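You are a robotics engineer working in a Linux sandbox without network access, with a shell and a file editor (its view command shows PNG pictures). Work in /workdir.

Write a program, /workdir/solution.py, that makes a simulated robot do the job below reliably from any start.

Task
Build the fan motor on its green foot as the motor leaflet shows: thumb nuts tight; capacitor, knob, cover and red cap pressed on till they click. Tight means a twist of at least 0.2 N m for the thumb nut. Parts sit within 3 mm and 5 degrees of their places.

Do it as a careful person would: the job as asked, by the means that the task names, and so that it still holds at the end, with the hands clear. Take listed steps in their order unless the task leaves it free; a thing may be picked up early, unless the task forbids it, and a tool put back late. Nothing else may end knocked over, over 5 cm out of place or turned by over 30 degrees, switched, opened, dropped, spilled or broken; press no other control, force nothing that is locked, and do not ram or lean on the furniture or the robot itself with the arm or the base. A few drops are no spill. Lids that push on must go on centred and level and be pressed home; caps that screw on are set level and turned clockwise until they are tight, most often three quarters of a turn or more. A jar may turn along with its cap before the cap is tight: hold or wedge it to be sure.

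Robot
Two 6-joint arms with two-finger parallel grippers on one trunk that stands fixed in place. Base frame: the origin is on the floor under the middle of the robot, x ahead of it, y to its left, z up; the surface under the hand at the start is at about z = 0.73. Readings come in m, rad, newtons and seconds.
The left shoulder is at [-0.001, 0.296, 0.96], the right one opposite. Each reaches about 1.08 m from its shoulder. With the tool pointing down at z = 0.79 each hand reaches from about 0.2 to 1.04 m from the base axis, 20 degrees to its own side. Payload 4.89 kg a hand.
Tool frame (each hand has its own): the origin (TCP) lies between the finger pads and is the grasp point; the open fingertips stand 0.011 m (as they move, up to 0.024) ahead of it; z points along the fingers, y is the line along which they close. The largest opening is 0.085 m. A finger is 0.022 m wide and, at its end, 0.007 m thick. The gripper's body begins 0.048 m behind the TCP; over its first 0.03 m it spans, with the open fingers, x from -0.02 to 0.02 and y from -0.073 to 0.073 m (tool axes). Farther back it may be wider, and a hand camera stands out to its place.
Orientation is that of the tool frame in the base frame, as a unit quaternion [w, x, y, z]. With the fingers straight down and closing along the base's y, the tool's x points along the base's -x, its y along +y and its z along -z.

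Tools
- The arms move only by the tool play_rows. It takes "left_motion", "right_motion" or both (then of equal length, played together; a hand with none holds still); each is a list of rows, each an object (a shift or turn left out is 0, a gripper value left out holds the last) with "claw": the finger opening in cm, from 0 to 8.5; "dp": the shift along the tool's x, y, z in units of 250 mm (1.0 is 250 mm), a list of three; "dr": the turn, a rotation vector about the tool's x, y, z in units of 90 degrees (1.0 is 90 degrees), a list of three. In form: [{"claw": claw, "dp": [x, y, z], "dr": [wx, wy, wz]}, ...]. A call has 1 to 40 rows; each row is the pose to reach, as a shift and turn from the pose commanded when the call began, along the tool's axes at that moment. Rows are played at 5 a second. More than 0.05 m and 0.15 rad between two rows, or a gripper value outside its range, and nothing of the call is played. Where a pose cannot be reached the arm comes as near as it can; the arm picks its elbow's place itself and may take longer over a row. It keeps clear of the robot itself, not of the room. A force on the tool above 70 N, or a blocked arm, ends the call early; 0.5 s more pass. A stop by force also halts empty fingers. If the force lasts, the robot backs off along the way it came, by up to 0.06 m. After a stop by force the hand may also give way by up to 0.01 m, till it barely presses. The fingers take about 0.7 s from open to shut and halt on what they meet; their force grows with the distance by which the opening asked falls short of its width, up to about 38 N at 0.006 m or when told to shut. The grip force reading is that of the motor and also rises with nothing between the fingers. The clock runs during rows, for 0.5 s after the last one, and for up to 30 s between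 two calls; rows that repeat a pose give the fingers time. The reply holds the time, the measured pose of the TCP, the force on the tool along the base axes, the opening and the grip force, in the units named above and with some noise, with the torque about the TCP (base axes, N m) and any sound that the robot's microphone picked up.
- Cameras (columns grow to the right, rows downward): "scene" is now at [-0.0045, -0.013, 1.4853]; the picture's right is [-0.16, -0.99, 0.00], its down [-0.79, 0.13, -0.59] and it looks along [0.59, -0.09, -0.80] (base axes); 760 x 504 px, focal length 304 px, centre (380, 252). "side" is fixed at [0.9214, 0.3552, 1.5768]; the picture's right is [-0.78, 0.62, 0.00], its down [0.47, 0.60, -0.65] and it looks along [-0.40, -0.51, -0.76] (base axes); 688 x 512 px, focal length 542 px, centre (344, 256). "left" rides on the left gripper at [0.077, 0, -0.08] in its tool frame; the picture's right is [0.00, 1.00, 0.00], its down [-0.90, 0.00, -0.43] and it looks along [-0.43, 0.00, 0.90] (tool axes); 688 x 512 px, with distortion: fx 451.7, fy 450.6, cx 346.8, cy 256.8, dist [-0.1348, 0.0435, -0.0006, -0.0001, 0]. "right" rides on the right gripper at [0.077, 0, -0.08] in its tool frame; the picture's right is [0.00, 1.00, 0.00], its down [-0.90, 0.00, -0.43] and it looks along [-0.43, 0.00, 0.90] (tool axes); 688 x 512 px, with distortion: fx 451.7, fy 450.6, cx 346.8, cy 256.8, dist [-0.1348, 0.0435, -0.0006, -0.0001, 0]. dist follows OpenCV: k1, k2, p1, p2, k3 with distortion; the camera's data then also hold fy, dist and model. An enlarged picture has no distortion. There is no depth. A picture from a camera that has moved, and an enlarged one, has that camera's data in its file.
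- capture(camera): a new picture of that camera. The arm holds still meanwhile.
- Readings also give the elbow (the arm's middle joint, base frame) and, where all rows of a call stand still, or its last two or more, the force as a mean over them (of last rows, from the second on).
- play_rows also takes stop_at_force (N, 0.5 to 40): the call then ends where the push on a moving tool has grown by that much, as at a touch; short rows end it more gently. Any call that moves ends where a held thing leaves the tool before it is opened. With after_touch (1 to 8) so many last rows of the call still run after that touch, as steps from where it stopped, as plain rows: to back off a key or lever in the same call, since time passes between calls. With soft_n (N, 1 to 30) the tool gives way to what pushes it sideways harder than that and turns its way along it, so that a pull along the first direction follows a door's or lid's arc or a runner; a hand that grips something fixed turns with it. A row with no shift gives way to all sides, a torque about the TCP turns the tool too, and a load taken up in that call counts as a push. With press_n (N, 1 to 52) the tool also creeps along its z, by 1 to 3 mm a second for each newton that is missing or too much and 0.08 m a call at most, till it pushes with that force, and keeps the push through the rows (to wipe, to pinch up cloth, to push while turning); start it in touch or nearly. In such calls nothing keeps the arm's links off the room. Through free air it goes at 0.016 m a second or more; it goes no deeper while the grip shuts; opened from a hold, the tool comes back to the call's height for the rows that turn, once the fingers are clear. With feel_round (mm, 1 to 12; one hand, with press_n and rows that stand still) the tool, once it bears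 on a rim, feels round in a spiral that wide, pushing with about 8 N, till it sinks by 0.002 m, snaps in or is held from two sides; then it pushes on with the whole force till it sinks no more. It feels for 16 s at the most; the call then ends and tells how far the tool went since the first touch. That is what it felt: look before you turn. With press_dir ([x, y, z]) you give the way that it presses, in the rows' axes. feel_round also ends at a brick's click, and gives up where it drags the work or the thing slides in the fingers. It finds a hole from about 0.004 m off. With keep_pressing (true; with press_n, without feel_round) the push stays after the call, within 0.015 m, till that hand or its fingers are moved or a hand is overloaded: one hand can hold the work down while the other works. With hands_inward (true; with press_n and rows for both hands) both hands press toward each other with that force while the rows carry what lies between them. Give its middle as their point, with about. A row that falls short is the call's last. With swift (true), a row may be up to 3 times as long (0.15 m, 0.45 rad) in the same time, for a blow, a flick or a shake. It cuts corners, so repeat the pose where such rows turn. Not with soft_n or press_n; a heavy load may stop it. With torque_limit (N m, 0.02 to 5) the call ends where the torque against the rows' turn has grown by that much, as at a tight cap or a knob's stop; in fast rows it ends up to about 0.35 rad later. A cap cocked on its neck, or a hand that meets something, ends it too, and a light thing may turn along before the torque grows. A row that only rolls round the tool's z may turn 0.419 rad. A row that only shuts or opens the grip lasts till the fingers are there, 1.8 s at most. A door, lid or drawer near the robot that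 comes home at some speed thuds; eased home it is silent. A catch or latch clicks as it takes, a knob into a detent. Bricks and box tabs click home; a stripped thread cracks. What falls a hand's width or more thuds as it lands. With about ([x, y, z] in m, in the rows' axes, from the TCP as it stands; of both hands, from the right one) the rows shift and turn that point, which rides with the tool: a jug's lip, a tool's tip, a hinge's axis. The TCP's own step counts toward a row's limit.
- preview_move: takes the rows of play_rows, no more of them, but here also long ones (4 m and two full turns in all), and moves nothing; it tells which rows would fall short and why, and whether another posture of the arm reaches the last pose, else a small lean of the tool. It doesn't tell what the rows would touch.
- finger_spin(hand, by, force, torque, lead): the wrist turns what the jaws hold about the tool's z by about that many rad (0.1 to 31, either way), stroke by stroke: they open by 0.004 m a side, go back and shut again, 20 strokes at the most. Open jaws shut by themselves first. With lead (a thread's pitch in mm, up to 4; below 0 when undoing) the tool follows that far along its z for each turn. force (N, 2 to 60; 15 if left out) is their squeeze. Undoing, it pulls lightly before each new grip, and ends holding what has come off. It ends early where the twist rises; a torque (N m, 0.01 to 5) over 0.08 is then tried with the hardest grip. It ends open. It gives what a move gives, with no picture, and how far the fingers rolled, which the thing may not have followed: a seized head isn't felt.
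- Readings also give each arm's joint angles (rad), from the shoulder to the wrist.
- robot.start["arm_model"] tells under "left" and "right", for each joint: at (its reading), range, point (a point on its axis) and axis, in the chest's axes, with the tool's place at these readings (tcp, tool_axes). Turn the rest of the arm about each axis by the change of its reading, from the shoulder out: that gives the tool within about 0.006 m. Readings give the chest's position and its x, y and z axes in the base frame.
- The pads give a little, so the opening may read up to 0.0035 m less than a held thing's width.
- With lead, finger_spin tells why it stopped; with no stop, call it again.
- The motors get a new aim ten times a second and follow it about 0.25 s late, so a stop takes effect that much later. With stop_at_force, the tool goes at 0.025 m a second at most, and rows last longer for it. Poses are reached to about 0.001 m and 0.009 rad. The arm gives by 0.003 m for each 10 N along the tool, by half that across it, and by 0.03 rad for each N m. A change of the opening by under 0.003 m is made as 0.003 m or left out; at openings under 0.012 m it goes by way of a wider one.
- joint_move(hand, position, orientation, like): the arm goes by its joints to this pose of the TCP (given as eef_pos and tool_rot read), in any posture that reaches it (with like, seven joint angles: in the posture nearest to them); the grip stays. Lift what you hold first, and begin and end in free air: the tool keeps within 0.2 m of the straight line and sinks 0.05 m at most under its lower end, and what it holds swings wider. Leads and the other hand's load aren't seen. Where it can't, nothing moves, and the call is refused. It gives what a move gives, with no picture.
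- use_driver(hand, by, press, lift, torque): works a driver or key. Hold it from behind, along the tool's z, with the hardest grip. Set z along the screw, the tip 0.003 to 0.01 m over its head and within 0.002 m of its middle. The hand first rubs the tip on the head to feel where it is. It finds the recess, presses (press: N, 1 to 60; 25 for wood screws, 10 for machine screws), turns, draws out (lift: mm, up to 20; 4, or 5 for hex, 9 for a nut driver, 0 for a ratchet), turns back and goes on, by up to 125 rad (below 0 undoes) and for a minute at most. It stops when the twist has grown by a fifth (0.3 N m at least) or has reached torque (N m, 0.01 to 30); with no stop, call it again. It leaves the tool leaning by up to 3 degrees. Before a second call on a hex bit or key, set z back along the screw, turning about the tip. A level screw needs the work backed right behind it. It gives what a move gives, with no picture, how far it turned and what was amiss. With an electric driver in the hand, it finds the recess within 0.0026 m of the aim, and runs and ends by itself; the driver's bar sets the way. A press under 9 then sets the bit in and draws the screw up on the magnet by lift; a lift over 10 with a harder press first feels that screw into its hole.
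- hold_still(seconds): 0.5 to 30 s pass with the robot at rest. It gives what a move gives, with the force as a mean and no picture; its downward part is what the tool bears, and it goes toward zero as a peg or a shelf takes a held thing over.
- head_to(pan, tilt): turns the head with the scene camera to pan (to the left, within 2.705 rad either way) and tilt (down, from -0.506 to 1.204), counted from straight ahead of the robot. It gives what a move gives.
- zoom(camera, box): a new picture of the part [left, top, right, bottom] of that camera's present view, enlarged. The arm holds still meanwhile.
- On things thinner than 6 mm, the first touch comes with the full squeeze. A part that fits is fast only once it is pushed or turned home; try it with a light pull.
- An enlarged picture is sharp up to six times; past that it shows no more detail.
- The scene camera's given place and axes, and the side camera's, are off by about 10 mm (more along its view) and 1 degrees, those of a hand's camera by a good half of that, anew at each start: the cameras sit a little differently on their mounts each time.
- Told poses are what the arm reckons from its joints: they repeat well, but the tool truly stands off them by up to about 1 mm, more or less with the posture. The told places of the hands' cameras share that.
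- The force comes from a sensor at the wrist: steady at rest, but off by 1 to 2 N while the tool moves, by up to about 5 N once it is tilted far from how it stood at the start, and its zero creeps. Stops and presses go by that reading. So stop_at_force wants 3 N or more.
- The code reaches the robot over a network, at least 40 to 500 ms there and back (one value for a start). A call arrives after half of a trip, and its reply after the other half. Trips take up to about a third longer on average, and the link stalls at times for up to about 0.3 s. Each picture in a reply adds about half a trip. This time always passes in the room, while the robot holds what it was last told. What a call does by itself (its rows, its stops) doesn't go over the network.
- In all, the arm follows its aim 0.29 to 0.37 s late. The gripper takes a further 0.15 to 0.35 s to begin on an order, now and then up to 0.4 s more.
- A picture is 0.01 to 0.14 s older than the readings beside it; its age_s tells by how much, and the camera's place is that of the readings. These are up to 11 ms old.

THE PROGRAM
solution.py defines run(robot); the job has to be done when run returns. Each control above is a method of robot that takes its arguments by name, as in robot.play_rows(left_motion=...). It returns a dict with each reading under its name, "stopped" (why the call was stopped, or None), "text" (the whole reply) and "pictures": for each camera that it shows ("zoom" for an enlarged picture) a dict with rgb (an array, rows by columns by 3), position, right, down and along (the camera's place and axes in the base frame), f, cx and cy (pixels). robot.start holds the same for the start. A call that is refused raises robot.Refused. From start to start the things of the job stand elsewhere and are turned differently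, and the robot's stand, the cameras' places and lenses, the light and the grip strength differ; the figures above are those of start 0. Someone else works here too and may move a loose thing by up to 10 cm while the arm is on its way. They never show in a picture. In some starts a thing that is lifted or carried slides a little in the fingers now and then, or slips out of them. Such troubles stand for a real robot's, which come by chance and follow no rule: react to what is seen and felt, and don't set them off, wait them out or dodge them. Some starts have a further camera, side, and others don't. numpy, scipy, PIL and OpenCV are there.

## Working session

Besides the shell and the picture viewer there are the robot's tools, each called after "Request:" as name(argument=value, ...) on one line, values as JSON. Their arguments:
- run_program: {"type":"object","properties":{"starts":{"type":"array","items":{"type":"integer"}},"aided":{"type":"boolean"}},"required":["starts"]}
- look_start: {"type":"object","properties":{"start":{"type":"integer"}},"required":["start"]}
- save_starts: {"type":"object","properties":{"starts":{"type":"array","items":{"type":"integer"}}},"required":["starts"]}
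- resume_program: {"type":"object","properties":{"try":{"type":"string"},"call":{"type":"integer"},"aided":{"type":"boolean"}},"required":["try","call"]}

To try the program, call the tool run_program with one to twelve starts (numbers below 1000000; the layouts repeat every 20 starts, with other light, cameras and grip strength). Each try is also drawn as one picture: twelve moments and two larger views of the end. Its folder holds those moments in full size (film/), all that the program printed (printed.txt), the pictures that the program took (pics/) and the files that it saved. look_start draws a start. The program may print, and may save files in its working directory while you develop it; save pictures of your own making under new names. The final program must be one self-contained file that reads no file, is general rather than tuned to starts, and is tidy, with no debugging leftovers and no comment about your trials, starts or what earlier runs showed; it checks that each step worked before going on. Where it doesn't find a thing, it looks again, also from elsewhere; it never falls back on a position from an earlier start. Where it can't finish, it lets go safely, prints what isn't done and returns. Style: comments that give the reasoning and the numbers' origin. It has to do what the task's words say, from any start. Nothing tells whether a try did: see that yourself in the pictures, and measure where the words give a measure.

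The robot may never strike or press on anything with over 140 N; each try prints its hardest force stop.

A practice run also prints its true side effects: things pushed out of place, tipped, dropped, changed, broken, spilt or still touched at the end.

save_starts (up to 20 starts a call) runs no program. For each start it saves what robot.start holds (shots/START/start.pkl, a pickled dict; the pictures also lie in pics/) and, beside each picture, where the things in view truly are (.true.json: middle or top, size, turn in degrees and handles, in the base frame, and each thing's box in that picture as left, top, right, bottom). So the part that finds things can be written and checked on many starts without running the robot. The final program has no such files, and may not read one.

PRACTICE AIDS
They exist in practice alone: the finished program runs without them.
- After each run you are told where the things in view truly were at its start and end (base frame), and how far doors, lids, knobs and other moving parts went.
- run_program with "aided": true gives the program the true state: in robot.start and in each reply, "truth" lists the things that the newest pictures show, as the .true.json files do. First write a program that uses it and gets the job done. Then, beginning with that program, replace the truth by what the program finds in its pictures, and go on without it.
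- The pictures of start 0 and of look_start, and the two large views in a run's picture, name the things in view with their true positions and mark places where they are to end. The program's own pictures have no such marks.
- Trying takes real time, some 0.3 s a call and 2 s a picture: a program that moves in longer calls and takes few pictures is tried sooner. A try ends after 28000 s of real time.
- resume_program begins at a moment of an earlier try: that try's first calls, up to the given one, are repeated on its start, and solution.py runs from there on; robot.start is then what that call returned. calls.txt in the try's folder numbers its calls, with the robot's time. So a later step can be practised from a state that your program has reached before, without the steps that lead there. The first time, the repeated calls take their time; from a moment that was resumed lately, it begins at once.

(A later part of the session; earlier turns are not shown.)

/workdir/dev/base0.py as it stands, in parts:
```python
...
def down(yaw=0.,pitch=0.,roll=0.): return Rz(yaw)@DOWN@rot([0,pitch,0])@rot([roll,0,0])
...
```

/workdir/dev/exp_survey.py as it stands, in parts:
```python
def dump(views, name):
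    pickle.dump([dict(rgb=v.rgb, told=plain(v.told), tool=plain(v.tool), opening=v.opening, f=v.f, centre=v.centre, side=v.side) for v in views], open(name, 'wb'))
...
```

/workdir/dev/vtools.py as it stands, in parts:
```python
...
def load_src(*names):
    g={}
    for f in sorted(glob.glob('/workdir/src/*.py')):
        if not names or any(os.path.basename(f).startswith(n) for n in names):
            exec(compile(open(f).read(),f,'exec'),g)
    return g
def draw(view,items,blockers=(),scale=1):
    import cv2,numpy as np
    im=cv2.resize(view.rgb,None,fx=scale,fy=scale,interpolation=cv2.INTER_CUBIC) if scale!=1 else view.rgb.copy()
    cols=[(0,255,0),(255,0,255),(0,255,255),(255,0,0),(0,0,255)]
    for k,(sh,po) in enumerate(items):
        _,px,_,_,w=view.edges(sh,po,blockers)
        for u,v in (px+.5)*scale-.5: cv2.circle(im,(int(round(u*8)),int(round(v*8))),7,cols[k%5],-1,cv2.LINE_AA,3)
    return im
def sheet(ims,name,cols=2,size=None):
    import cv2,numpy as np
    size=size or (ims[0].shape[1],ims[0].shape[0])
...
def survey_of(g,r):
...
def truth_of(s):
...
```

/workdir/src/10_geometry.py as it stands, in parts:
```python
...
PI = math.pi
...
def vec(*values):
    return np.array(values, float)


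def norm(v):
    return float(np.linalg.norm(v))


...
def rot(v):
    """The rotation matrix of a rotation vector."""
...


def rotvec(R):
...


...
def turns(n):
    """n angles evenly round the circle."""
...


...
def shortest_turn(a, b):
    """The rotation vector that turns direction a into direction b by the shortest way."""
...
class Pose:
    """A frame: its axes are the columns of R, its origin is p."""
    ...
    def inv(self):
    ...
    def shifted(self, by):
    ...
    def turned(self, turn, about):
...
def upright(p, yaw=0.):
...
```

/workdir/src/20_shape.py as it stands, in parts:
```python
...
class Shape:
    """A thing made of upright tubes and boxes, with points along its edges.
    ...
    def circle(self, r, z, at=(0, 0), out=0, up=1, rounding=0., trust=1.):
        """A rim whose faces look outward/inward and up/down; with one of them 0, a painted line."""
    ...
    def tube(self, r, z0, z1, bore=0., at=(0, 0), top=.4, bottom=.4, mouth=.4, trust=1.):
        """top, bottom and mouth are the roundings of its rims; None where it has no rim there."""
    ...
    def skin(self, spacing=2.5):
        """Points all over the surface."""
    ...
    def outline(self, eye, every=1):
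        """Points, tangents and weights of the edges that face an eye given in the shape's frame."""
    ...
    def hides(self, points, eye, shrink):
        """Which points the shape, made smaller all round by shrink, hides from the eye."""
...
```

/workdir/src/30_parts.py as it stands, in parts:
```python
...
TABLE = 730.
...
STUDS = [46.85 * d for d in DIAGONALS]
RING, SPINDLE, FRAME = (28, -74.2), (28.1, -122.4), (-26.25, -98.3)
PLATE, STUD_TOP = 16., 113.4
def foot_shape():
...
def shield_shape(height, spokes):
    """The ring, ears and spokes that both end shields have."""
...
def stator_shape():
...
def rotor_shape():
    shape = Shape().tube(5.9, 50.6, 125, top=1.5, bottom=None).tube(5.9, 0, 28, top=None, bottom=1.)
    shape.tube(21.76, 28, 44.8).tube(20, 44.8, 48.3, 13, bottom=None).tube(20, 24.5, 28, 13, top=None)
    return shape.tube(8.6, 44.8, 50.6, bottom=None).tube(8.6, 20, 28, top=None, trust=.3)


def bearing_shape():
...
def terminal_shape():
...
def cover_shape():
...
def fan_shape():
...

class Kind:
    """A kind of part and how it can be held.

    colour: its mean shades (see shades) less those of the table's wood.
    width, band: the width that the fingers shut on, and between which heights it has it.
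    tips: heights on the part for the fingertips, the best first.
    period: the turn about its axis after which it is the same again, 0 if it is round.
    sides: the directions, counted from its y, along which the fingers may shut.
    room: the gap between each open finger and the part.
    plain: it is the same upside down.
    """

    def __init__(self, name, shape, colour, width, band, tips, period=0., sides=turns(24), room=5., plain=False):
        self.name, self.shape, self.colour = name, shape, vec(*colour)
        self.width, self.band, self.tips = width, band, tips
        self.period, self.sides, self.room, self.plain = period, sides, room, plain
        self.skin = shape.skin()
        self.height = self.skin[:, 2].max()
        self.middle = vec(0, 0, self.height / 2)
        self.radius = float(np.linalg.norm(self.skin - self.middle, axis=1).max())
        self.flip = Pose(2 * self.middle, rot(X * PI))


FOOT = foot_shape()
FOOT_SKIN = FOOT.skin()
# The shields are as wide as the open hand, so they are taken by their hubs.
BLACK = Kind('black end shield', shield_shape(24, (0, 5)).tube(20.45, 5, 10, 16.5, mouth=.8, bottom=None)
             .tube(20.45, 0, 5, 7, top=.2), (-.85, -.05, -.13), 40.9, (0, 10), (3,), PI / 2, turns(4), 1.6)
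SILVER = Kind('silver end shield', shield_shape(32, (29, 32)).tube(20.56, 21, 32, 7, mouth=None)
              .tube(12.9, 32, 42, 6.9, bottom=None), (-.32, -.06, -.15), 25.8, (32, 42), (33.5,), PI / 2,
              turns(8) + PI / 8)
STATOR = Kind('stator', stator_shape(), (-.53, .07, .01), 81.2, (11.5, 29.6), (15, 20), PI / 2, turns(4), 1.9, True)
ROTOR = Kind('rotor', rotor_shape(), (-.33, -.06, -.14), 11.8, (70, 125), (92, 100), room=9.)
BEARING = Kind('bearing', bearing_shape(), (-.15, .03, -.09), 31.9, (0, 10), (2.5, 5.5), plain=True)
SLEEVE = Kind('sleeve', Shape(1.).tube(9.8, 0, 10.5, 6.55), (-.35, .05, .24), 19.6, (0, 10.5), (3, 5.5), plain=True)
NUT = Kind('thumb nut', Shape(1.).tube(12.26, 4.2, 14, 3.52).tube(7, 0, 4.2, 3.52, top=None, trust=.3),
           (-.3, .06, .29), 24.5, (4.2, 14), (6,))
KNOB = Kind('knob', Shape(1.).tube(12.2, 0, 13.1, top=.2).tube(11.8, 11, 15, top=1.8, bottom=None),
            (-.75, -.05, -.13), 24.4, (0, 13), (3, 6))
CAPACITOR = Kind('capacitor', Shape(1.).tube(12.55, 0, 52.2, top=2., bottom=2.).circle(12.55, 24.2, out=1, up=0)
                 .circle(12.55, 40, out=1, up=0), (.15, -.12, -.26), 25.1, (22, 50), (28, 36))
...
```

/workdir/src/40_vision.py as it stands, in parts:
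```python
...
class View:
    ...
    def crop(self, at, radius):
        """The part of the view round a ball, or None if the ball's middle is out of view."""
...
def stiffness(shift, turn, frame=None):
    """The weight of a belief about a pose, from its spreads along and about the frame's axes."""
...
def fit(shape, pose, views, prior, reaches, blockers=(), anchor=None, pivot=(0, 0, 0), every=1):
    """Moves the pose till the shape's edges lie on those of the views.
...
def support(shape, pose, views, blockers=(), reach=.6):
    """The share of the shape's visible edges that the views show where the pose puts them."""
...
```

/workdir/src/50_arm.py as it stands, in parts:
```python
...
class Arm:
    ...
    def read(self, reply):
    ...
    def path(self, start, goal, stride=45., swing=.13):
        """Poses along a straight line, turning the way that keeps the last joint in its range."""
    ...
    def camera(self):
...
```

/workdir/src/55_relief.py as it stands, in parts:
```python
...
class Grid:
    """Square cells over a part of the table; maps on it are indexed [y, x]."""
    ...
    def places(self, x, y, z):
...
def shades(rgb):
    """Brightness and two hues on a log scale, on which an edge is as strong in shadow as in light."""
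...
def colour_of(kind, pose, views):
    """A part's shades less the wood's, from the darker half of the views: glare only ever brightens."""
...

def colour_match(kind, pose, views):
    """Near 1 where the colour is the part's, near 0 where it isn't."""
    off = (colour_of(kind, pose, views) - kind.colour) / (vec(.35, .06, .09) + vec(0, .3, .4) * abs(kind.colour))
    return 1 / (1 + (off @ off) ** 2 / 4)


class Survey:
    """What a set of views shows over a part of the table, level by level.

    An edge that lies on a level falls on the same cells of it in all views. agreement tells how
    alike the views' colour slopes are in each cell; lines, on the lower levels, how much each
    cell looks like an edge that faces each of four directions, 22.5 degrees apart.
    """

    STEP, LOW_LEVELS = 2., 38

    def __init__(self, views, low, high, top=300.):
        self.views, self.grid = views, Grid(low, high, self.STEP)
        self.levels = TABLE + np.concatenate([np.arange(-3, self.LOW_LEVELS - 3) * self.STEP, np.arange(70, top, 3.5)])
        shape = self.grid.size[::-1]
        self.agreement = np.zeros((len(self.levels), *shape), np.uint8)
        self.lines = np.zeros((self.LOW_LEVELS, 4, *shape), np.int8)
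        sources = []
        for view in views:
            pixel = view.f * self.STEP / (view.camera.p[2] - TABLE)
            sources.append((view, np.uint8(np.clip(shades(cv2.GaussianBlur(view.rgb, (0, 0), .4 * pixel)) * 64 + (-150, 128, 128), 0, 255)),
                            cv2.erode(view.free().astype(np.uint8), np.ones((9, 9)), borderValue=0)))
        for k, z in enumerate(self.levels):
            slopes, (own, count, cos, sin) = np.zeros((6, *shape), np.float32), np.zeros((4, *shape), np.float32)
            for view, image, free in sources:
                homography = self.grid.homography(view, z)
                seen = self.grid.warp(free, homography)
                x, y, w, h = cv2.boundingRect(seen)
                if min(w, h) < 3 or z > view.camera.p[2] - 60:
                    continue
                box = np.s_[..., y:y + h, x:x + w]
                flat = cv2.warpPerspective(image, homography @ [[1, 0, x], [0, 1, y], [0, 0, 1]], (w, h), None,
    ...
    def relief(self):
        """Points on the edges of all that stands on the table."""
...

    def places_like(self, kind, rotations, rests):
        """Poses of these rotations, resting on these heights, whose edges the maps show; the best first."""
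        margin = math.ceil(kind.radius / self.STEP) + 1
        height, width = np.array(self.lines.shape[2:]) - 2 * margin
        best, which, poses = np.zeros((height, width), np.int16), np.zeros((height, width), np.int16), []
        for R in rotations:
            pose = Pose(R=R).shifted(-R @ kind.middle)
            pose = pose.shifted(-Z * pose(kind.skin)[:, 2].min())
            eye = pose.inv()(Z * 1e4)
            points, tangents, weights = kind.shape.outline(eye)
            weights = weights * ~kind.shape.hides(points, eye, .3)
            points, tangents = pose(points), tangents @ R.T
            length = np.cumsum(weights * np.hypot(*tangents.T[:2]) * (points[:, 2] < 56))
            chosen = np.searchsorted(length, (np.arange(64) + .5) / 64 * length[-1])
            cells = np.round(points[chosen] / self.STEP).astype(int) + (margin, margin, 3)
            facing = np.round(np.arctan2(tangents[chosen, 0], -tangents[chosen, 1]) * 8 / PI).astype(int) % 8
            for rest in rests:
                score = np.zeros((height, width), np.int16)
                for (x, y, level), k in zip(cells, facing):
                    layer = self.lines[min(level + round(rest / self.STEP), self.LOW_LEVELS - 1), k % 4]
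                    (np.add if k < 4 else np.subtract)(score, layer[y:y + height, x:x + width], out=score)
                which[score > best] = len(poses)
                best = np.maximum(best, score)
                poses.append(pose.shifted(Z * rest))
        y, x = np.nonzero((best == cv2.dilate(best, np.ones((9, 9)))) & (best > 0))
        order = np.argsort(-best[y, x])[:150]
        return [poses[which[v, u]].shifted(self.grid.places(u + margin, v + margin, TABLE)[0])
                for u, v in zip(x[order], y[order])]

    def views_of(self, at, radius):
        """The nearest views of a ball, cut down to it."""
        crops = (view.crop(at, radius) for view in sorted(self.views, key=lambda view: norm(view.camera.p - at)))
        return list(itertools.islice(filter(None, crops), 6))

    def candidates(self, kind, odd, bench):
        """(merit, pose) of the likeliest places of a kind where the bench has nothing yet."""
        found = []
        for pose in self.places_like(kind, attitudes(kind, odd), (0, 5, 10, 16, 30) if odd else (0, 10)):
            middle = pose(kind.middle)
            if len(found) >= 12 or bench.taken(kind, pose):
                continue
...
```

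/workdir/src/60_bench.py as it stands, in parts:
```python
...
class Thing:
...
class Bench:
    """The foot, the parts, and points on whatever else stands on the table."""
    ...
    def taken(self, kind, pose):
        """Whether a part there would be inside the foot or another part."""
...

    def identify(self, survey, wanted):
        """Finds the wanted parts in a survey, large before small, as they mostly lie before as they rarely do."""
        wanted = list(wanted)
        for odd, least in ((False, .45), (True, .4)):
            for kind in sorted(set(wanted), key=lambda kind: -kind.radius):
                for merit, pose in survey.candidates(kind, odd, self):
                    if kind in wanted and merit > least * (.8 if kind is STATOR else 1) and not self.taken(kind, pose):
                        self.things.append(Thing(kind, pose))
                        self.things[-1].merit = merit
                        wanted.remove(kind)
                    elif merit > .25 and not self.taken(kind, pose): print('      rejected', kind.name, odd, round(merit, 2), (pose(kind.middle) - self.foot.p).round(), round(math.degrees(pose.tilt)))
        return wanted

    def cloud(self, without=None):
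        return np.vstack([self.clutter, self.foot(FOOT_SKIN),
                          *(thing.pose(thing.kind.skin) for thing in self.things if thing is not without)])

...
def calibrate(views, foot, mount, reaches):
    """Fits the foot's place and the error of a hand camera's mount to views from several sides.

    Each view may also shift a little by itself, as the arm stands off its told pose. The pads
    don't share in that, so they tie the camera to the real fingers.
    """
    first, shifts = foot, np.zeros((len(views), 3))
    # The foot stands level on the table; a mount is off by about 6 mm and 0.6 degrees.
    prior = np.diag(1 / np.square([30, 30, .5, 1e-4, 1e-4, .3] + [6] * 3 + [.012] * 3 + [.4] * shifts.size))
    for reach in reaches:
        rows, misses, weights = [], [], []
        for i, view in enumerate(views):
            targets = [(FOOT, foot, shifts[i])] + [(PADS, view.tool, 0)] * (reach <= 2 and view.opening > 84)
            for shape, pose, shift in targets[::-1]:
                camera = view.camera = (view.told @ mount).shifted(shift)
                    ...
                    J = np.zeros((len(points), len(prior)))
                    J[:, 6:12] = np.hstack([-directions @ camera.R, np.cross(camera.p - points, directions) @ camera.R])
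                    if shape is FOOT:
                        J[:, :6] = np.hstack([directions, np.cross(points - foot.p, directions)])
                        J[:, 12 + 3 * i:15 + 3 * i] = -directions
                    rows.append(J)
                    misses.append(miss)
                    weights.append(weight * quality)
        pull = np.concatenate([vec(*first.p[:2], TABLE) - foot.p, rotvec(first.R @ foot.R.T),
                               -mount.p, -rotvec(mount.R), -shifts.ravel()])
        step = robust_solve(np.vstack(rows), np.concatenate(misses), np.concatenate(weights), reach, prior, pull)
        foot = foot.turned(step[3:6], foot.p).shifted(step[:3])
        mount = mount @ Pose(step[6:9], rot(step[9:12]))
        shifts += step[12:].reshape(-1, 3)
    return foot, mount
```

```bash
cd /workdir; cp -r src dev/src_ctx3; python - <<'E'
import re
def sub(path,a,b,count=1):
    s=open(path).read(); assert a in s,(path,a); open(path,'w').write(s.replace(a,b,count))
# ---- parts
p='src/30_parts.py'
s=open(p).read()
i=s.index('class Kind:')
s=s[:i]+'''class Kind:
    """A kind of part and how it can be held.

    colour: its mean shades (see shades) less those of the table's wood.
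    width, band: the width that the fingers shut on, and between which heights it has it.
    tips: heights on the part for the fingertips, the best first.
    period: the turn about its axis after which it is the same again, 0 if it is round.
    sides: the directions, counted from its y, along which the fingers may shut.
    room: the gap between each open finger and the part.
    plain: it is the same upside down.
    shows: the share of its edges that pictures show (see support); dark and rounded parts show fewer.
    """

    def __init__(self, name, shape, colour, width, band, tips, period=0., sides=turns(24), room=5., plain=False,
                 shows=.68):
        self.name, self.shape, self.colour = name, shape, vec(*colour)
        self.width, self.band, self.tips = width, band, tips
        self.period, self.sides, self.plain, self.shows = period, sides, plain, shows
        self.wide = min(width + 2 * room, 85)
        self.skin = shape.skin()
        self.height = self.skin[:, 2].max()
        self.girth = abs(self.skin[:, 1]).max()
        self.middle = vec(0, 0, self.height / 2)
        self.radius = float(np.linalg.norm(self.skin - self.middle, axis=1).max())
        self.flip = Pose(2 * self.middle, rot(X * PI))

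    def bottom(self, pose):
        return pose(self.skin)[:, 2].min()


FOOT = foot_shape()
FOOT_SKIN = FOOT.skin()
# The shields are as wide as the open hand, so they are taken by their hubs.
BLACK = Kind('black end shield', shield_shape(24, (0, 5)).tube(20.45, 5, 10, 16.5, mouth=.8, bottom=None)
             .tube(20.45, 0, 5, 7, top=.2), (-.82, -.04, -.12), 40.9, (0, 10), (3,), PI / 2, turns(4), 1.6, shows=.55)
# The silver shield's boss is held best across eight flats.
SILVER = Kind('silver end shield', shield_shape(32, (29, 32)).tube(20.56, 21, 32, 7, mouth=None)
              .tube(12.9, 32, 42, 6.9, bottom=None), (-.31, -.06, -.15), 25.8, (32, 42), (33.5,), PI / 2,
              turns(8) + PI / 8)
STATOR = Kind('stator', stator_shape(), (-.51, .08, .02), 81.2, (11.5, 29.6), (15, 20), PI / 2, turns(4), 1.9, True,
              shows=.49)
ROTOR = Kind('rotor', rotor_shape(), (-.32, -.05, -.13), 11.8, (58, 125), (68, 80, 92), room=7., shows=.63)
BEARING = Kind('bearing', bearing_shape(), (-.13, .03, -.08), 31.9, (0, 10), (2.5, 5.5), plain=True, shows=.74)
SLEEVE = Kind('sleeve', Shape(1.).tube(9.8, 0, 10.5, 6.55), (-.34, .07, .28), 19.6, (0, 10.5), (3, 5.5), plain=True)
NUT = Kind('thumb nut', Shape(1.).tube(12.26, 4.2, 14, 3.52).tube(7, 0, 4.2, 3.52, top=None, trust=.3),
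           (-.34, .07, .32), 24.5, (4.2, 14), (6,), shows=.65)
KNOB = Kind('knob', Shape(1.).tube(12.2, 0, 13.1, top=.2).tube(11.8, 11, 15, top=1.8, bottom=None),
            (-.58, -.04, -.12), 24.4, (0, 13), (3, 6))
CAPACITOR = Kind('capacitor', Shape(1.).tube(12.55, 0, 52.2, top=2., bottom=2.).circle(12.55, 24.2, out=1, up=0)
                 .circle(12.55, 40, out=1, up=0), (.09, -.11, -.24), 25.1, (18, 50), (26, 33), shows=.78)
TERMINAL = Kind('terminal block', terminal_shape(), (.25, -.06, -.11), 18.1, (0, 15.5), (8,), PI, turns(2), shows=.72)
COVER = Kind('cover', cover_shape(), (-.22, .07, .46), 32.6, (0, 20), (8, 13), PI, turns(2), shows=.78)
COLLAR = Kind('collar', Shape(1.).tube(15.1, 0, 7.6, 6.37), (.31, -.08, -.19), 30.2, (0, 7.6), (2,), plain=True,
              shows=.74)
FAN = Kind('fan', fan_shape(), (-.07, -.38, -.54), 26, (15.6, 20), (16,), 2 * PI / 5, plain=True)
CAP = Kind('red cap', Shape(1.).tube(11.05, 0, 12, top=2.4), (-.24, .39, .13), 22.1, (0, 9.6), (2.5,))


class Step:
    """One part to build in.

    seat: its place in the foot's frame. entry: how far above that it first meets its mate, which
    is the foot or a part built in before.
    """

    def __init__(self, kind, z, entry, mate=None, at=(0, 0), yaw=0., finish=None):
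        self.kind, self.seat, self.entry = kind, upright((*at, z), yaw), entry - z
        self.mate, self.finish, self.thing = mate, finish, None


SHAFT_TOP = 147.
# The leaflet's order. Each height is the sum of the parts underneath. The nuts go on crosswise.
STEPS = [
    Step(BLACK, 25.6, STUD_TOP),
    Step(BEARING, 31.2, 35.6, BLACK),
    Step(STATOR, 38.1, STUD_TOP - 11.5),
    Step(ROTOR, 22., 51., STATOR),
    Step(SLEEVE, 74., SHAFT_TOP, ROTOR),
    Step(BEARING, 84.3, SHAFT_TOP, ROTOR),
    Step(SILVER, 67.8, SHAFT_TOP - 21, ROTOR),
    *(Step(NUT, 100., STUD_TOP, at=STUDS[k], finish='screw') for k in (0, 2, 1, 3)),
    Step(KNOB, 21., 33.7, at=SPINDLE, finish='click'),
    Step(CAPACITOR, PLATE, 27.8, at=RING, finish='click'),
    Step(TERMINAL, PLATE, 21.8, at=FRAME, yaw=PI / 2),
    Step(COVER, PLATE, 32., TERMINAL, FRAME, PI / 2, 'click'),
    Step(COLLAR, 110., SHAFT_TOP, ROTOR),
    Step(FAN, 118., SHAFT_TOP, ROTOR, yaw=-PI / 2),
    Step(CAP, 138., SHAFT_TOP, ROTOR, finish='click'),
]
'''
open(p,'w').write(s)

# ---- relief
p='src/55_relief.py'
s=open(p).read()
i=s.index('def colour_match'); j=s.index('class Survey')
s=s[:i]+'''def colour_match(kind, pose, views):
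    """Near 1 where the colour is the part's, near 0 where it isn't. Glare may take half of a hue away."""
    grey = vec(0, -.06, -.14)
    seen, due = colour_of(kind, pose, views) - grey, kind.colour - grey
    due[1:] *= np.clip(seen[1:] @ due[1:] / (due[1:] @ due[1:] + 1e-6), .5, 1.1)
    off = (seen - due) / (vec(.4, .06, .09) + vec(0, .2, .2) * abs(due))
    return 1 / (1 + (off @ off) ** 2 / 6)


def merit_of(kind, pose, views, blockers, reach=1.):
    """About 1 where the views show the part at this pose, under 0.5 where they don't."""
    return support(kind.shape, pose, views, blockers, reach) / kind.shows * colour_match(kind, pose, views)


def standing(kind, shift, rise, turn, tilt=.005):
    """The belief that a part stands level, and is round or turned by about that much."""
    return stiffness((shift, shift, rise), (tilt, tilt, turn if kind.period else 1e-4))


def attitudes(kind, odd, step):
    """Rotations for a search, step mm apart at the part's rim: those that it mostly has, or all the others."""
    def fine(angle, apart):
        return np.linspace(0, angle, max(1, round(angle * kind.radius / apart)), endpoint=False)

    if not odd:
        lying = [rot(Z * a) @ rot(Y * PI / 2) for a in fine(2 * PI, step)] if kind in (CAPACITOR, ROTOR) else []
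        return [rot(Z * a) for a in fine(kind.period, step)] + lying
    step *= 1.4 if kind.radius < 35 else 1.8 if kind is ROTOR else 4.
    tilts = np.append(fine(PI / 2, step)[1:], PI / 2)
    tilts = tilts if kind.plain else np.concatenate([tilts, PI - tilts[:-1]])
    return [rot(Z * a) @ rot(Y * PI) for a in fine(kind.period, step) if not kind.plain] + [
        rot(Z * a) @ rot(Y * tilt) @ rot(Z * spin) for tilt in tilts for spin in fine(kind.period, 1.5 * step)
        for a in fine(2 * PI, step / math.sin(tilt) ** .5)]


'''+s[j:]
i=s.index('    def places_like');
s=s[:i]+'''    def places_like(self, kind, rotations, rests):
        """Poses of these rotations, resting on these heights, whose edges the maps show; the best first."""
        margin = math.ceil(kind.radius / self.step) + 1
        height, width = np.array(self.lines.shape[2:]) - 2 * margin
        best, which, poses = np.zeros((height, width), np.int16), np.zeros((height, width), np.int16), []
        for R in rotations:
            pose = Pose(R=R).shifted(-R @ kind.middle)
            pose = pose.shifted(-Z * kind.bottom(pose))
            eye = pose.inv()(Z * 1e4)
            points, tangents, weights = kind.shape.outline(eye)
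            weights = weights * ~kind.shape.hides(points, eye, .3)
            points, tangents = pose(points), tangents @ R.T
            length = np.cumsum(weights * np.hypot(*tangents.T[:2]) * (points[:, 2] < 32 * self.step))
            chosen = np.searchsorted(length, (np.arange(64) + .5) / 64 * length[-1])
            cells = np.round(points[chosen] / self.step).astype(int) + (margin, margin, 3)
            facing = np.round(np.arctan2(tangents[chosen, 0], -tangents[chosen, 1]) * 8 / PI).astype(int) % 8
            for rest in rests:
                score = np.zeros((height, width), np.int16)
                for (x, y, level), k in zip(cells, facing):
                    layer = self.lines[min(level + round(rest / self.step), self.LOW_LEVELS - 1), k % 4]
                    (np.add if k < 4 else np.subtract)(score, layer[y:y + height, x:x + width], out=score)
                which[score > best] = len(poses)
                best = np.maximum(best, score)
                poses.append(pose.shifted(Z * rest))
        y, x = np.nonzero((best == cv2.dilate(best, np.ones((9, 9)))) & (best > 0))
        order = np.argsort(-best[y, x])[:150]
        return [poses[which[v, u]].shifted(self.grid.places(u + margin, v + margin, TABLE)[0])
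                for u, v in zip(x[order], y[order])]

    def views_of(self, at, radius):
        """The nearest views of a ball, cut down to it."""
        crops = (view.crop(at, radius) for view in sorted(self.views, key=lambda view: norm(view.camera.p - at)))
        return list(itertools.islice(filter(None, crops), 6))

    def candidates(self, kind, odd, bench, count=12):
        """(merit, pose) of the likeliest places of a kind where the bench has nothing yet; the best first."""
        found = []
        # The board is 10 mm high, the foot's plate 16 and the block 30.
        rests = (0, 5, 10, 16, 30) if odd else (0, 10)
        for pose in self.places_like(kind, attitudes(kind, odd, 2.5 * self.step), rests):
            middle = pose(kind.middle)
            if len(found) >= count or bench.taken(kind, pose):
                continue
            views = self.views_of(middle, kind.radius + 8)
            if colour_match(kind, pose, views) < .15:
                continue
            blockers, free = bench.blockers(middle), stiffness(4., .25)
            starts = [(pose, free)] + [(pose, standing(kind, 5., 1.5, .2))] * (pose.tilt < .1)
            starts += [(pose @ kind.flip, free)] * (pose.tilt > .1 and not kind.plain)
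            fits = [fit(kind.shape, start, views, prior, (4, 3, 2, 1.5, 1, 1, .7), blockers, pivot=kind.middle, every=2)
                    for start, prior in starts]
            found.append(max(((merit_of(kind, pose, views, blockers), pose) for pose in fits), key=first))
        return sorted(found, key=first, reverse=True)
'''
s=s.replace('''    STEP, LOW_LEVELS = 2., 38

    def __init__(self, views, low, high, top=300.):
        self.views, self.grid = views, Grid(low, high, self.STEP)
        self.levels = TABLE + np.concatenate([np.arange(-3, self.LOW_LEVELS - 3) * self.STEP, np.arange(70, top, 3.5)])''','''    LOW_LEVELS = 38

    def __init__(self, views, low, high, top=0., step=2.):
        self.views, self.step, self.grid = views, step, Grid(low, high, step)
        self.levels = TABLE + np.concatenate([np.arange(-3, self.LOW_LEVELS - 3) * step, np.arange(70, top, 3.5)])''')
s=s.replace('self.STEP','self.step')
s=s.replace('''            sources.append((view, np.uint8(np.clip(shades(cv2.GaussianBlur(view.rgb, (0, 0), .4 * pixel)) * 64 + (-150, 128, 128), 0, 255)),
                            cv2.erode(view.free().astype(np.uint8), np.ones((9, 9)), borderValue=0)))''','''            image = shades(cv2.GaussianBlur(view.rgb, (0, 0), .4 * pixel)) * 64 + (-150, 128, 128)
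            sources.append((view, np.uint8(np.clip(image, 0, 255)),
                            cv2.erode(view.free().astype(np.uint8), np.ones((9, 9)), borderValue=0)))''')
open(p,'w').write(s)
sub('src/10_geometry.py','''def norm(v):''','''def first(pair):
    return pair[0]


def norm(v):''')
p='src/60_bench.py'
s=open(p).read()
i=s.index('    def identify');j=s.index('    def cloud')
s=s[:i]+'''    def add(self, kind, pose):
        """Enters a part, and takes the points that it accounts for out of the clutter."""
        thing = Thing(kind, pose)
        self.things.append(thing)
        self.forget(pose(kind.skin))
        return thing

    def forget(self, points):
        """Takes clutter away from round the points; it is less exact upward than across."""
        squash = vec(1, 1, .4)
        self.clutter = self.clutter[cKDTree(points * squash).query(self.clutter * squash)[0] > 6]

    def identify(self, survey, wanted):
        """Enters those of the wanted parts that a survey shows beyond doubt, and gives the others."""
        wanted = list(wanted)
        # A small part's outline can be found within a large part, so the large ones come first.
        for large in (True, False):
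            kinds = [kind for kind in dict.fromkeys(wanted) if (kind.radius > 35) == large]
            found = [(merit, kind, pose) for kind in kinds for merit, pose in survey.candidates(kind, False, self)]
            for merit, kind, pose in sorted(found, key=first, reverse=True):
                if kind in wanted and merit > .75 and not self.taken(kind, pose):
                    self.add(kind, pose).merit = merit
                    wanted.remove(kind)
        return wanted

'''+s[j:]
s=s.replace('first, shifts = foot,','start, shifts = foot,').replace('vec(*first.p[:2], TABLE) - foot.p, rotvec(first.R','vec(*start.p[:2], TABLE) - foot.p, rotvec(start.R')
open(p,'w').write(s)
E
cat > dev/t13.py <<'E'
import sys;sys.path.insert(0,'dev')
from vtools import *
G=load_src('1','2','3','4','5','6');globals().update(G)
np.set_printoptions(precision=1,suppress=True,linewidth=200)
for s in sys.argv[1:]:
    S,foot=survey_of(G,int(s));T=truth_of(int(s));t=time.time()
    sv=Survey(S,foot.p+(-290,-620,0),foot.p+(420,380,0),300);t1=time.time()
    b=Bench();b.foot=foot;b.clutter=rel=sv.relief();b.forget(foot(FOOT_SKIN))
    left=b.identify(sv,[st.kind for st in STEPS])
    print(s,'missing',[k.name for k in left],f'{t1-t:.0f}+{time.time()-t1:.0f}s',' '.join(f'{th.merit:.2f}' for th in b.things))
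    for th in b.things:
        true=[x for x in T if x[0]==th.kind.name and norm(x[1]-th.middle)<9]
        tilt=math.degrees(th.pose.tilt)
        if (not true and th.kind not in(KNOB,COVER)) or (tilt>4 and abs(tilt-90)>3) or (true and abs(true[0][2]-tilt)>4): print('   ',th.kind.name,f'{th.merit:.2f}',th.middle,round(tilt),'TRUE',true)
    for k in dict.fromkeys(left):
        t=time.time();c=sorted(sv.candidates(k,False,b)+sv.candidates(k,True,b),key=first,reverse=True)
        print('  suspects',k.name,f'{time.time()-t:.0f}s',[(round(float(m),2),str(P(k.middle)),round(math.degrees(P.tilt))) for m,P in c[:4]],'TRUE',[x[1:] for x in T if x[0]==k.name and not any(norm(x[1]-th.middle)<9 for th in b.things)])
    pickle.dump((foot.p,foot.R,[(th.kind.name,th.pose.p,th.pose.R) for th in b.things],rel),open(f'dev/scene{s}.pkl','wb'))
E
(python dev/t13.py 0 1 2 6 7 8 > /tmp/a.txt 2>&1 &  python dev/t13.py 9 10 11 12 13 19 > /tmp/b.txt 2>&1; wait); cat /tmp/a.txt /tmp/b.txt
```

```text
0 missing [] 9+33s 1.03 1.03 0.97 0.96 0.93 1.11 1.06 1.04 1.02 1.01 1.01 1.00 1.00 1.00 1.00 0.99 0.98 0.97
    thumb nut 1.00 [ 362.5 -310.8  738.2] 6 TRUE [('thumb nut', array([ 363., -311.,  737.]), 0)]
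    thumb nut 1.00 [ 511.1 -289.8  747.9] 9 TRUE [('thumb nut', array([ 511., -289.,  747.]), 0)]
1 missing ['thumb nut'] 8+33s 1.05 1.02 1.02 1.01 1.01 1.06 1.05 1.03 1.00 1.00 0.99 0.99 0.98 0.98 0.95 0.92 0.87
    terminal block 0.99 [ 538.6 -223.7  743.8] 19 TRUE [('terminal block', array([ 539., -224.,  744.]), 20)]
    thumb nut 0.98 [550.2 128.2 737.8] 6 TRUE [('thumb nut', array([551., 128., 737.]), 0)]
    red cap 0.92 [566.8  85.  735.8] 11 TRUE [('red cap', array([567.,  85., 736.]), 0)]
  suspects thumb nut 3s [(0.69, '[ 415. -261.  733.]', 101), (0.58, '[ 617.3 -145.2  756.7]', 86), (0.48, '[ 254.2 -279.1  737.4]', 84), (0.41, '[339.9 -75.1 740.5]', 0)] TRUE [(array([340., -80., 742.]), 90)]
2 missing ['thumb nut'] 9+34s 1.03 1.03 0.99 0.97 0.96 1.03 0.99 0.98 0.98 0.95 0.95 0.94 0.93 0.92 0.89 0.85 0.83
    knob 0.98 [ 769.  -259.7  737.8] 6 TRUE []
    thumb nut 0.93 [757.2  53.3 737.8] 7 TRUE [('thumb nut', array([758.,  54., 737.]), 0)]
    sleeve 0.89 [ 630.5 -209.7  744.7] 4 TRUE [('sleeve', array([ 631., -209.,  745.]), 0)]
    thumb nut 0.85 [ 678.3 -151.4  747.5] 5 TRUE [('thumb nut', array([ 678., -151.,  747.]), 0)]
    bearing 0.83 [ 696.7 -365.3  741. ] 22 TRUE [('bearing', array([ 697., -365.,  741.]), 23)]
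  suspects thumb nut 3s [(0.49, '[ 737.1 -204.8  739.3]', 50), (0.46, '[ 736.1 -205.1  738.4]', 8), (0.44, '[675.3 173.9 749.3]', 92), (0.39, '[669.3 140.  751.7]', 86)] TRUE [(array([ 734., -205.,  740.]), 49)]
6 missing [] 9+34s 1.07 1.00 0.99 0.98 0.97 1.09 1.08 1.06 1.04 1.01 0.99 0.98 0.97 0.97 0.96 0.89 0.87 0.87
    cover 1.08 [530.9 -80.6 747.4] 25 TRUE []
    thumb nut 0.87 [672.8  12.3 737.5] 5 TRUE [('thumb nut', array([673.,  13., 737.]), 0)]
7 missing ['bearing', 'knob'] 8+33s 1.05 1.04 1.02 1.01 1.00 1.05 1.05 1.04 1.04 1.04 1.02 1.01 1.00 1.00 1.00 0.96
    red cap 1.00 [ 663.4 -172.7  735.8] 8 TRUE [('red cap', array([ 664., -173.,  736.]), 0)]
  suspects bearing 4s [(0.68, '[ 591.5 -186.1  745.3]', 21), (0.54, '[ 592.1 -188.9  739.4]', 18), (0.39, '[ 707.  -235.6  752.9]', 84), (0.31, '[ 713.2 -158.5  742.7]', 77)] TRUE [(array([ 592., -188.,  744.]), 38)]
  suspects knob 3s [(0.51, '[ 722.9 -160.   752.9]', 76), (0.47, '[ 358.5 -389.8  741.7]', 8), (0.46, '[430.5 178.1 757.1]', 108), (0.44, '[ 359.2 -389.7  745.5]', 155)] TRUE []
8 missing ['rotor'] 8+40s 1.07 1.02 1.01 1.01 1.07 1.05 1.05 1.04 1.04 1.04 1.01 1.01 1.00 1.00 1.00 0.95 0.88
    capacitor 1.04 [ 542.9 -279.9  748.8] 76 TRUE [('capacitor', array([ 543., -280.,  748.]), 77)]
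  suspects rotor 14s [(0.69, '[595.6 151.9 753.6]', 88), (0.37, '[ 672.  -139.2  746.6]', 90), (0.3, '[603.8 132.  753.4]', 89), (0.29, '[363.6 -44.7 751.5]', 93)] TRUE [(array([594., 152., 751.]), 90)]
9 missing ['thumb nut'] 9+35s 1.06 0.98 0.97 0.96 0.90 1.06 1.00 1.00 1.00 0.99 0.98 0.98 0.98 0.97 0.96 0.94 0.93
    knob 1.06 [ 755.3 -261.7  738.3] 4 TRUE []
    thumb nut 1.00 [ 444.3 -108.6  737.5] 4 TRUE [('thumb nut', array([ 445., -108.,  737.]), 0)]
    cover 0.98 [ 475.7 -421.   747.7] 13 TRUE []
    thumb nut 0.94 [ 560.5 -203.1  747.3] 4 TRUE [('thumb nut', array([ 561., -202.,  747.]), 0)]
  suspects thumb nut 4s [(0.77, '[ 620.1 -183.7  741.4]', 51), (0.49, '[ 620.1 -182.1  740.5]', 0), (0.38, '[664.6  98.8 749.2]', 96), (0.33, '[ 827.4 -249.1  756.8]', 55)] TRUE [(array([ 621., -183.,  741.]), 48)]
10 missing ['bearing'] 9+34s 1.03 1.00 1.00 0.99 0.91 1.10 1.06 1.04 1.04 1.03 1.03 1.01 0.98 0.98 0.96 0.93 0.93
    thumb nut 1.04 [ 694.3 -226.1  747.5] 4 TRUE [('thumb nut', array([ 694., -226.,  747.]), 0)]
    red cap 1.01 [442.7 -98.1 736.4] 8 TRUE [('red cap', array([443., -98., 736.]), 0)]
    thumb nut 0.98 [ 576.9 -222.1  747.7] 6 TRUE [('thumb nut', array([ 577., -222.,  747.]), 0)]
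  suspects bearing 3s [(0.98, '[ 631.3 -313.6  741.8]', 25), (0.67, '[ 631.3 -314.5  736.7]', 4), (0.63, '[ 817.3 -118.5  747.7]', 72), (0.46, '[ 821.4 -188.2  749.8]', 84)] TRUE [(array([ 631., -314.,  741.]), 24)]
11 missing [] 9+35s 1.04 0.99 0.99 0.95 0.84 1.09 1.07 1.05 1.05 1.04 1.03 1.03 1.03 1.02 1.00 0.99 0.97 0.95
    thumb nut 1.07 [ 660.7 -381.4  747.3] 5 TRUE [('thumb nut', array([ 660., -381.,  747.]), 0)]
    red cap 0.97 [ 717.5 -144.9  734.9] 13 TRUE [('red cap', array([ 717., -145.,  736.]), 0)]
12 missing ['rotor'] 8+34s 1.04 1.03 1.02 1.01 1.04 1.04 1.03 1.02 1.02 1.02 1.01 1.01 1.00 0.99 0.98 0.95 0.92
    capacitor 1.02 [ 545.9 -468.   749.7] 107 TRUE [('capacitor', array([ 546., -467.,  749.]), 107)]
    thumb nut 1.01 [ 401.3 -212.   737.6] 5 TRUE [('thumb nut', array([ 402., -211.,  737.]), 0)]
    sleeve 1.01 [ 462.5 -271.6  745.2] 6 TRUE [('sleeve', array([ 463., -270.,  745.]), 0)]
    thumb nut 0.99 [ 329.6 -303.8  737.5] 5 TRUE [('thumb nut', array([ 330., -302.,  737.]), 0)]
  suspects rotor 10s [(0.67, '[509.6  88.1 751.7]', 89), (0.29, '[ 463.7 -196.3  748.6]', 90), (0.24, '[ 400.7 -550.6  804.2]', 0), (0.23, '[ 716.  -327.1  751.7]', 96)] TRUE [(array([510.,  89., 751.]), 90)]
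13 missing ['rotor'] 8+35s 0.97 0.93 0.92 0.87 1.05 1.05 1.02 1.01 1.00 0.98 0.98 0.96 0.95 0.92 0.90 0.90 0.86
    red cap 1.00 [791.1 -60.8 735.7] 14 TRUE [('red cap', array([792., -60., 736.]), 0)]
    thumb nut 0.98 [ 687.4 -283.5  747.5] 6 TRUE [('thumb nut', array([ 688., -283.,  747.]), 0)]
    sleeve 0.95 [ 584.2 -208.8  745.4] 6 TRUE [('sleeve', array([ 585., -208.,  745.]), 0)]
  suspects rotor 12s [(0.57, '[880.8 -45.3 739.6]', 91), (0.56, '[885.  146.6 742.5]', 101), (0.45, '[895.1 123.6 747.8]', 92), (0.43, '[905.1 120.8 753.2]', 90)] TRUE [(array([869., 180., 767.]), 58)]
19 missing ['thumb nut'] 10+47s 1.11 1.09 1.07 1.01 0.99 1.03 1.03 1.02 1.01 1.00 0.98 0.98 0.98 0.95 0.95 0.94 0.86
    cover 1.03 [ 602.3 -366.9  746.5] 11 TRUE []
    thumb nut 0.94 [ 296.6 -333.9  737.8] 6 TRUE [('thumb nut', array([ 297., -333.,  737.]), 0)]
  suspects thumb nut 7s [(0.7, '[ 420.2 -526.8  737.7]', 3), (0.65, '[ 420.3 -526.7  737.8]', 2), (0.37, '[ 390.1 -640.4  734.8]', 5), (0.34, '[ 696.1 -284.5  755.3]', 56)] TRUE [(array([ 421., -526.,  737.]), 0)]
```

```bash
cd /workdir; cat > dev/t16.py <<'E'
import sys;sys.path.insert(0,'dev')
from vtools import *
G=load_src('1','2','3','4','5','6');globals().update(G)
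np.set_printoptions(precision=2,suppress=True,linewidth=200)
ims=[]
for s,at in ((8,(594,152,751)),(12,(510,89,751)),(13,(869,180,767))):
    S,foot=survey_of(G,s);at=vec(*at);b=Bench();b.foot=foot
    sv=Survey(S,at-130,at+130)
    c=sorted(sv.candidates(ROTOR,False,b)+sv.candidates(ROTOR,True,b),key=first,reverse=True)
    print([(round(float(m),2),str(P(ROTOR.middle)),round(math.degrees(P.tilt))) for m,P in c[:4]])
    V=sv.views_of(at,70);P=c[0][1];print(len(V),support(ROTOR.shape,P,V,reach=1.),colour_of(ROTOR,P,V))
    ims+=[draw(v,[(ROTOR.shape,P)],scale=2) for v in V[:4]]
sheet(ims,'t',4,(380,380))
E
python dev/t16.py
```

```text
[(0.72, '[594.05 151.93 751.74]', 91), (0.5, '[572.39 198.59 751.8 ]', 91), (0.39, '[622.99 216.21 750.68]', 90), (0.37, '[611.69 186.41 749.85]', 90)]
6 0.45655547760541076 [-0.33 -0.07 -0.16]
[(0.67, '[509.57  88.1  751.73]', 89), (0.52, '[561.16  82.12 752.34]', 90), (0.52, '[487.27 146.99 787.38]', 0), (0.32, '[503.75 128.14 759.28]', 90)]
6 0.42119787863230046 [-0.23 -0.05 -0.13]
[(0.5, '[884.52 169.32 744.75]', 102), (0.46, '[896.07 147.35 746.67]', 96), (0.44, '[879.88 145.28 754.4 ]', 86), (0.43, '[905.1  120.79 753.26]', 90)]
6 0.31793216614277386 [-0.31 -0.07 -0.15]
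```

View /workdir/pics/t.png

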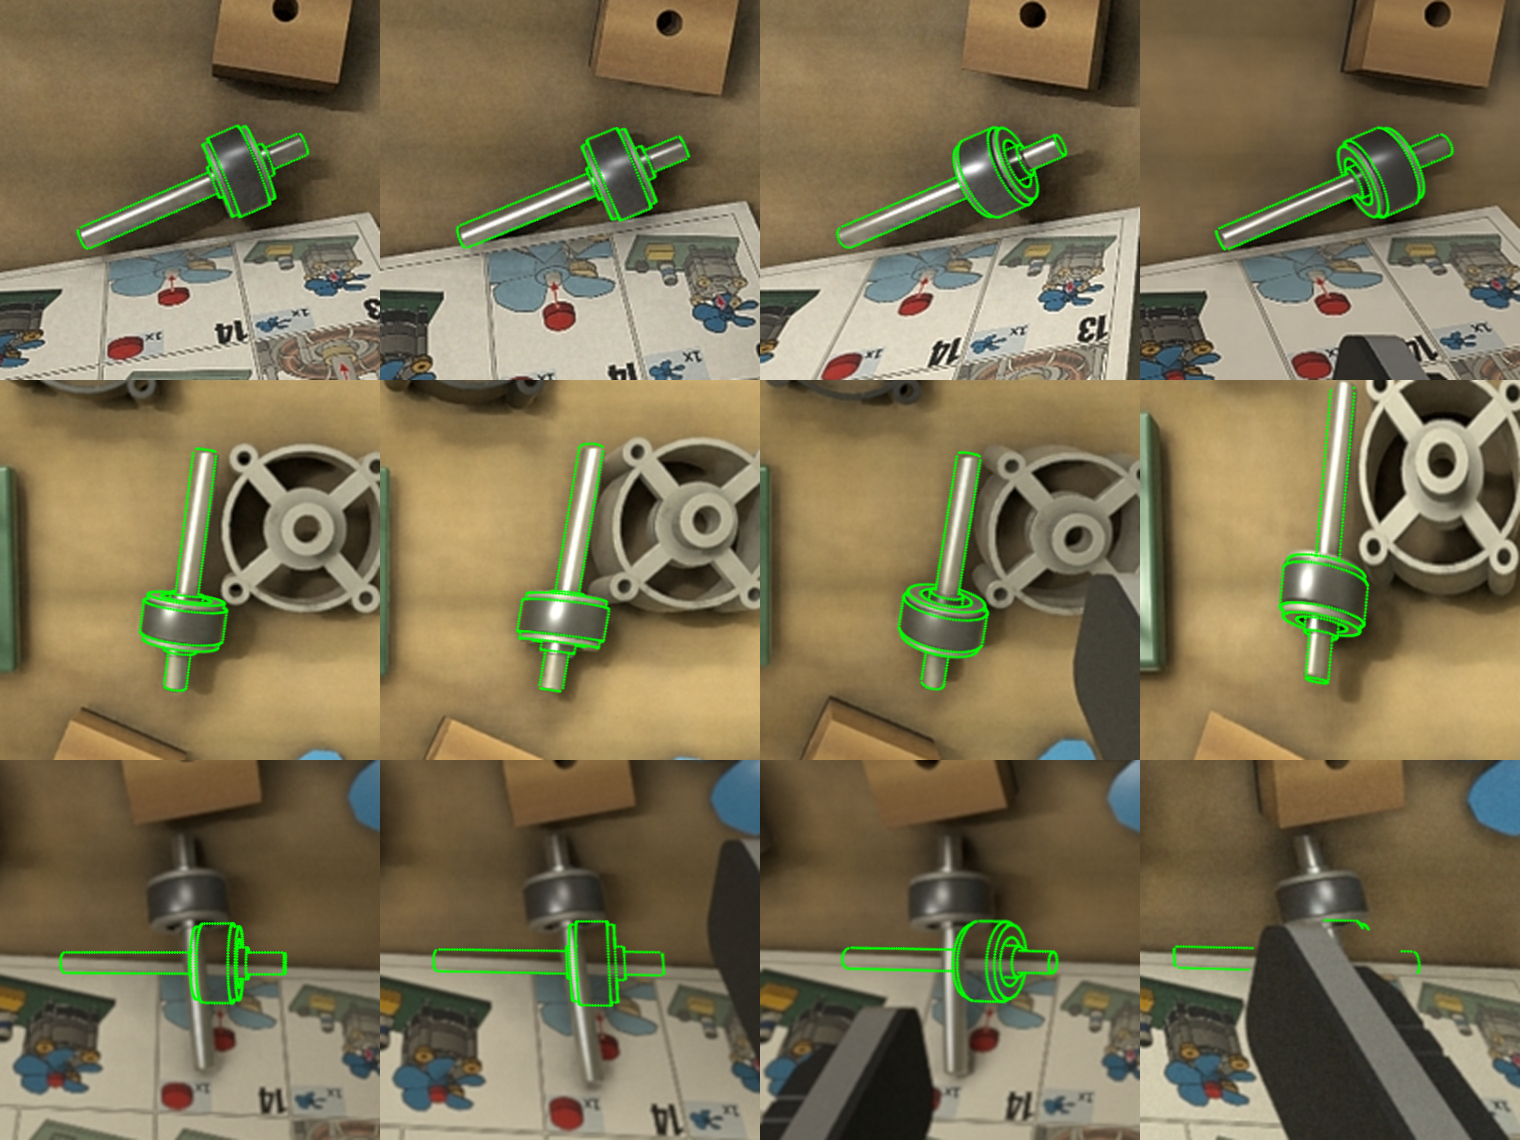

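```bash
cd /workdir; python - <<'E'
def sub(path,a,b,count=1):
    s=open(path).read(); assert a in s,(path,a); open(path,'w').write(s.replace(a,b,count))
sub('src/30_parts.py','''    shape = Shape().tube(5.9, 50.6, 125, top=1.5, bottom=None).tube(5.9, 0, 28, top=None, bottom=1.)
    shape.tube(21.76, 28, 44.8).tube(20, 44.8, 48.3, 13, bottom=None).tube(20, 24.5, 28, 13, top=None)
    return shape.tube(8.6, 44.8, 50.6, bottom=None).tube(8.6, 20, 28, top=None, trust=.3)''',
'''    # The bright shaft's sides are faint, and any straight edge looks like them.
    shape = Shape().tube(5.9, 50.6, 118, top=None, bottom=None, trust=.4).tube(5.9, 118, 125, top=1.5, bottom=None)
    shape.tube(21.76, 28, 44.8).tube(20, 44.8, 48.3, 13, bottom=None).tube(20, 24.5, 28, 13, top=None, mouth=None)
    shape.tube(8.6, 44.8, 50.6, bottom=None).tube(8.6, 19.3, 28, top=None, trust=.3)
    return shape.tube(5.9, 0, 19.3, top=None, bottom=1.)''')
sub('src/55_relief.py','''            blockers, free = bench.blockers(middle), stiffness(4., .25)
            starts = [(pose, free)] + [(pose, standing(kind, 5., 1.5, .2))] * (pose.tilt < .1)
            starts += [(pose @ kind.flip, free)] * (pose.tilt > .1 and not kind.plain)
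            fits = [fit(kind.shape, start, views, prior, (4, 3, 2, 1.5, 1, 1, .7), blockers, pivot=kind.middle, every=2)
                    for start, prior in starts]
            found.append(max(((merit_of(kind, pose, views, blockers), pose) for pose in fits), key=first))
''','''            found.append(settle(kind, pose, views, bench.blockers(middle)))
''')
sub('src/55_relief.py','''def attitudes(''','''def settle(kind, pose, views, blockers, reaches=(4, 3, 2, 1.5, 1, 1, .7)):
    """(merit, pose) of the best fit near a pose. A tilt must fit clearly better than none to be believed."""
    starts = [(pose, stiffness(4., .25), .9)]
    if pose.tilt > .5 and not kind.plain:
        starts.append((pose @ kind.flip, stiffness(4., .25), .9))
    if pose.tilt < .5:
        starts.append((pose.turned(shortest_turn(pose.axis, Z), pose(kind.middle)), standing(kind, 5., 1.5, .2), 1.))
    found = []
    for start, prior, odds in starts:
        fitted = fit(kind.shape, start, views, prior, reaches, blockers, pivot=kind.middle, every=2)
        merit = merit_of(kind, fitted, views, blockers)
        found.append((odds * merit, (merit, fitted)))
    return max(found, key=first)[1]


def attitudes(''')
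E
cat >> dev/t16.py <<'E'
P=Pose(R=rot(Y*1.01));P=P.shifted(at-P(ROTOR.middle));m,P=settle(ROTOR,P,V,[]);print(m,P(ROTOR.middle),math.degrees(P.tilt),ROTOR.bottom(P))
print([(str(p(ROTOR.middle).round()),round(math.degrees(p.tilt))) for p in sv.places_like(ROTOR,attitudes(ROTOR,True,5),(0,5,10,16,30))[:20]])
E
python dev/t16.py
```

```text
[(0.71, '[595.5  151.95 753.76]', 88), (0.62, '[573.56 199.7  751.56]', 91), (0.33, '[630.45 160.61 754.76]', 87), (0.31, '[622.77 215.55 750.54]', 88)]
6 0.4496744922815241 [-0.35 -0.06 -0.15]
[(0.68, '[508.99  88.01 753.22]', 88), (0.57, '[561.05  81.78 752.5 ]', 90), (0.54, '[487.06 146.99 787.66]', 0), (0.3, '[502.79 122.31 751.24]', 89)]
6 0.4308203779474993 [-0.37 -0.05 -0.12]
[(0.39, '[879.82 193.76 757.5 ]', 97), (0.38, '[879.78 145.16 754.53]', 86), (0.37, '[880.42 167.   753.85]', 91), (0.33, '[897.46 198.52 765.83]', 86)]
6 0.24683089715568635 [-0.38 -0.07 -0.17]
0.455430138537099 [867.6  179.67 770.56] 58.368634645609944 732.7533583502097
[('[877. 124. 792.]', 172), ('[899. 116. 792.]', 172), ('[875. 118. 792.]', 172), ('[877. 118. 792.]', 172), ('[877. 120. 792.]', 172), ('[877. 122. 792.]', 172), ('[877. 130. 792.]', 172), ('[883. 240. 792.]', 172), ('[883. 238. 792.]', 172), ('[883. 236. 792.]', 172), ('[879. 158. 792.]', 172), ('[877. 142. 792.]', 172), ('[905. 232. 792.]', 172), ('[883. 242. 792.]', 172), ('[905. 224. 792.]', 172), ('[905. 230. 792.]', 172), ('[883. 234. 792.]', 172), ('[901. 144. 792.]', 172), ('[875. 140. 797.]', 172), ('[875. 142. 797.]', 172)]
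```

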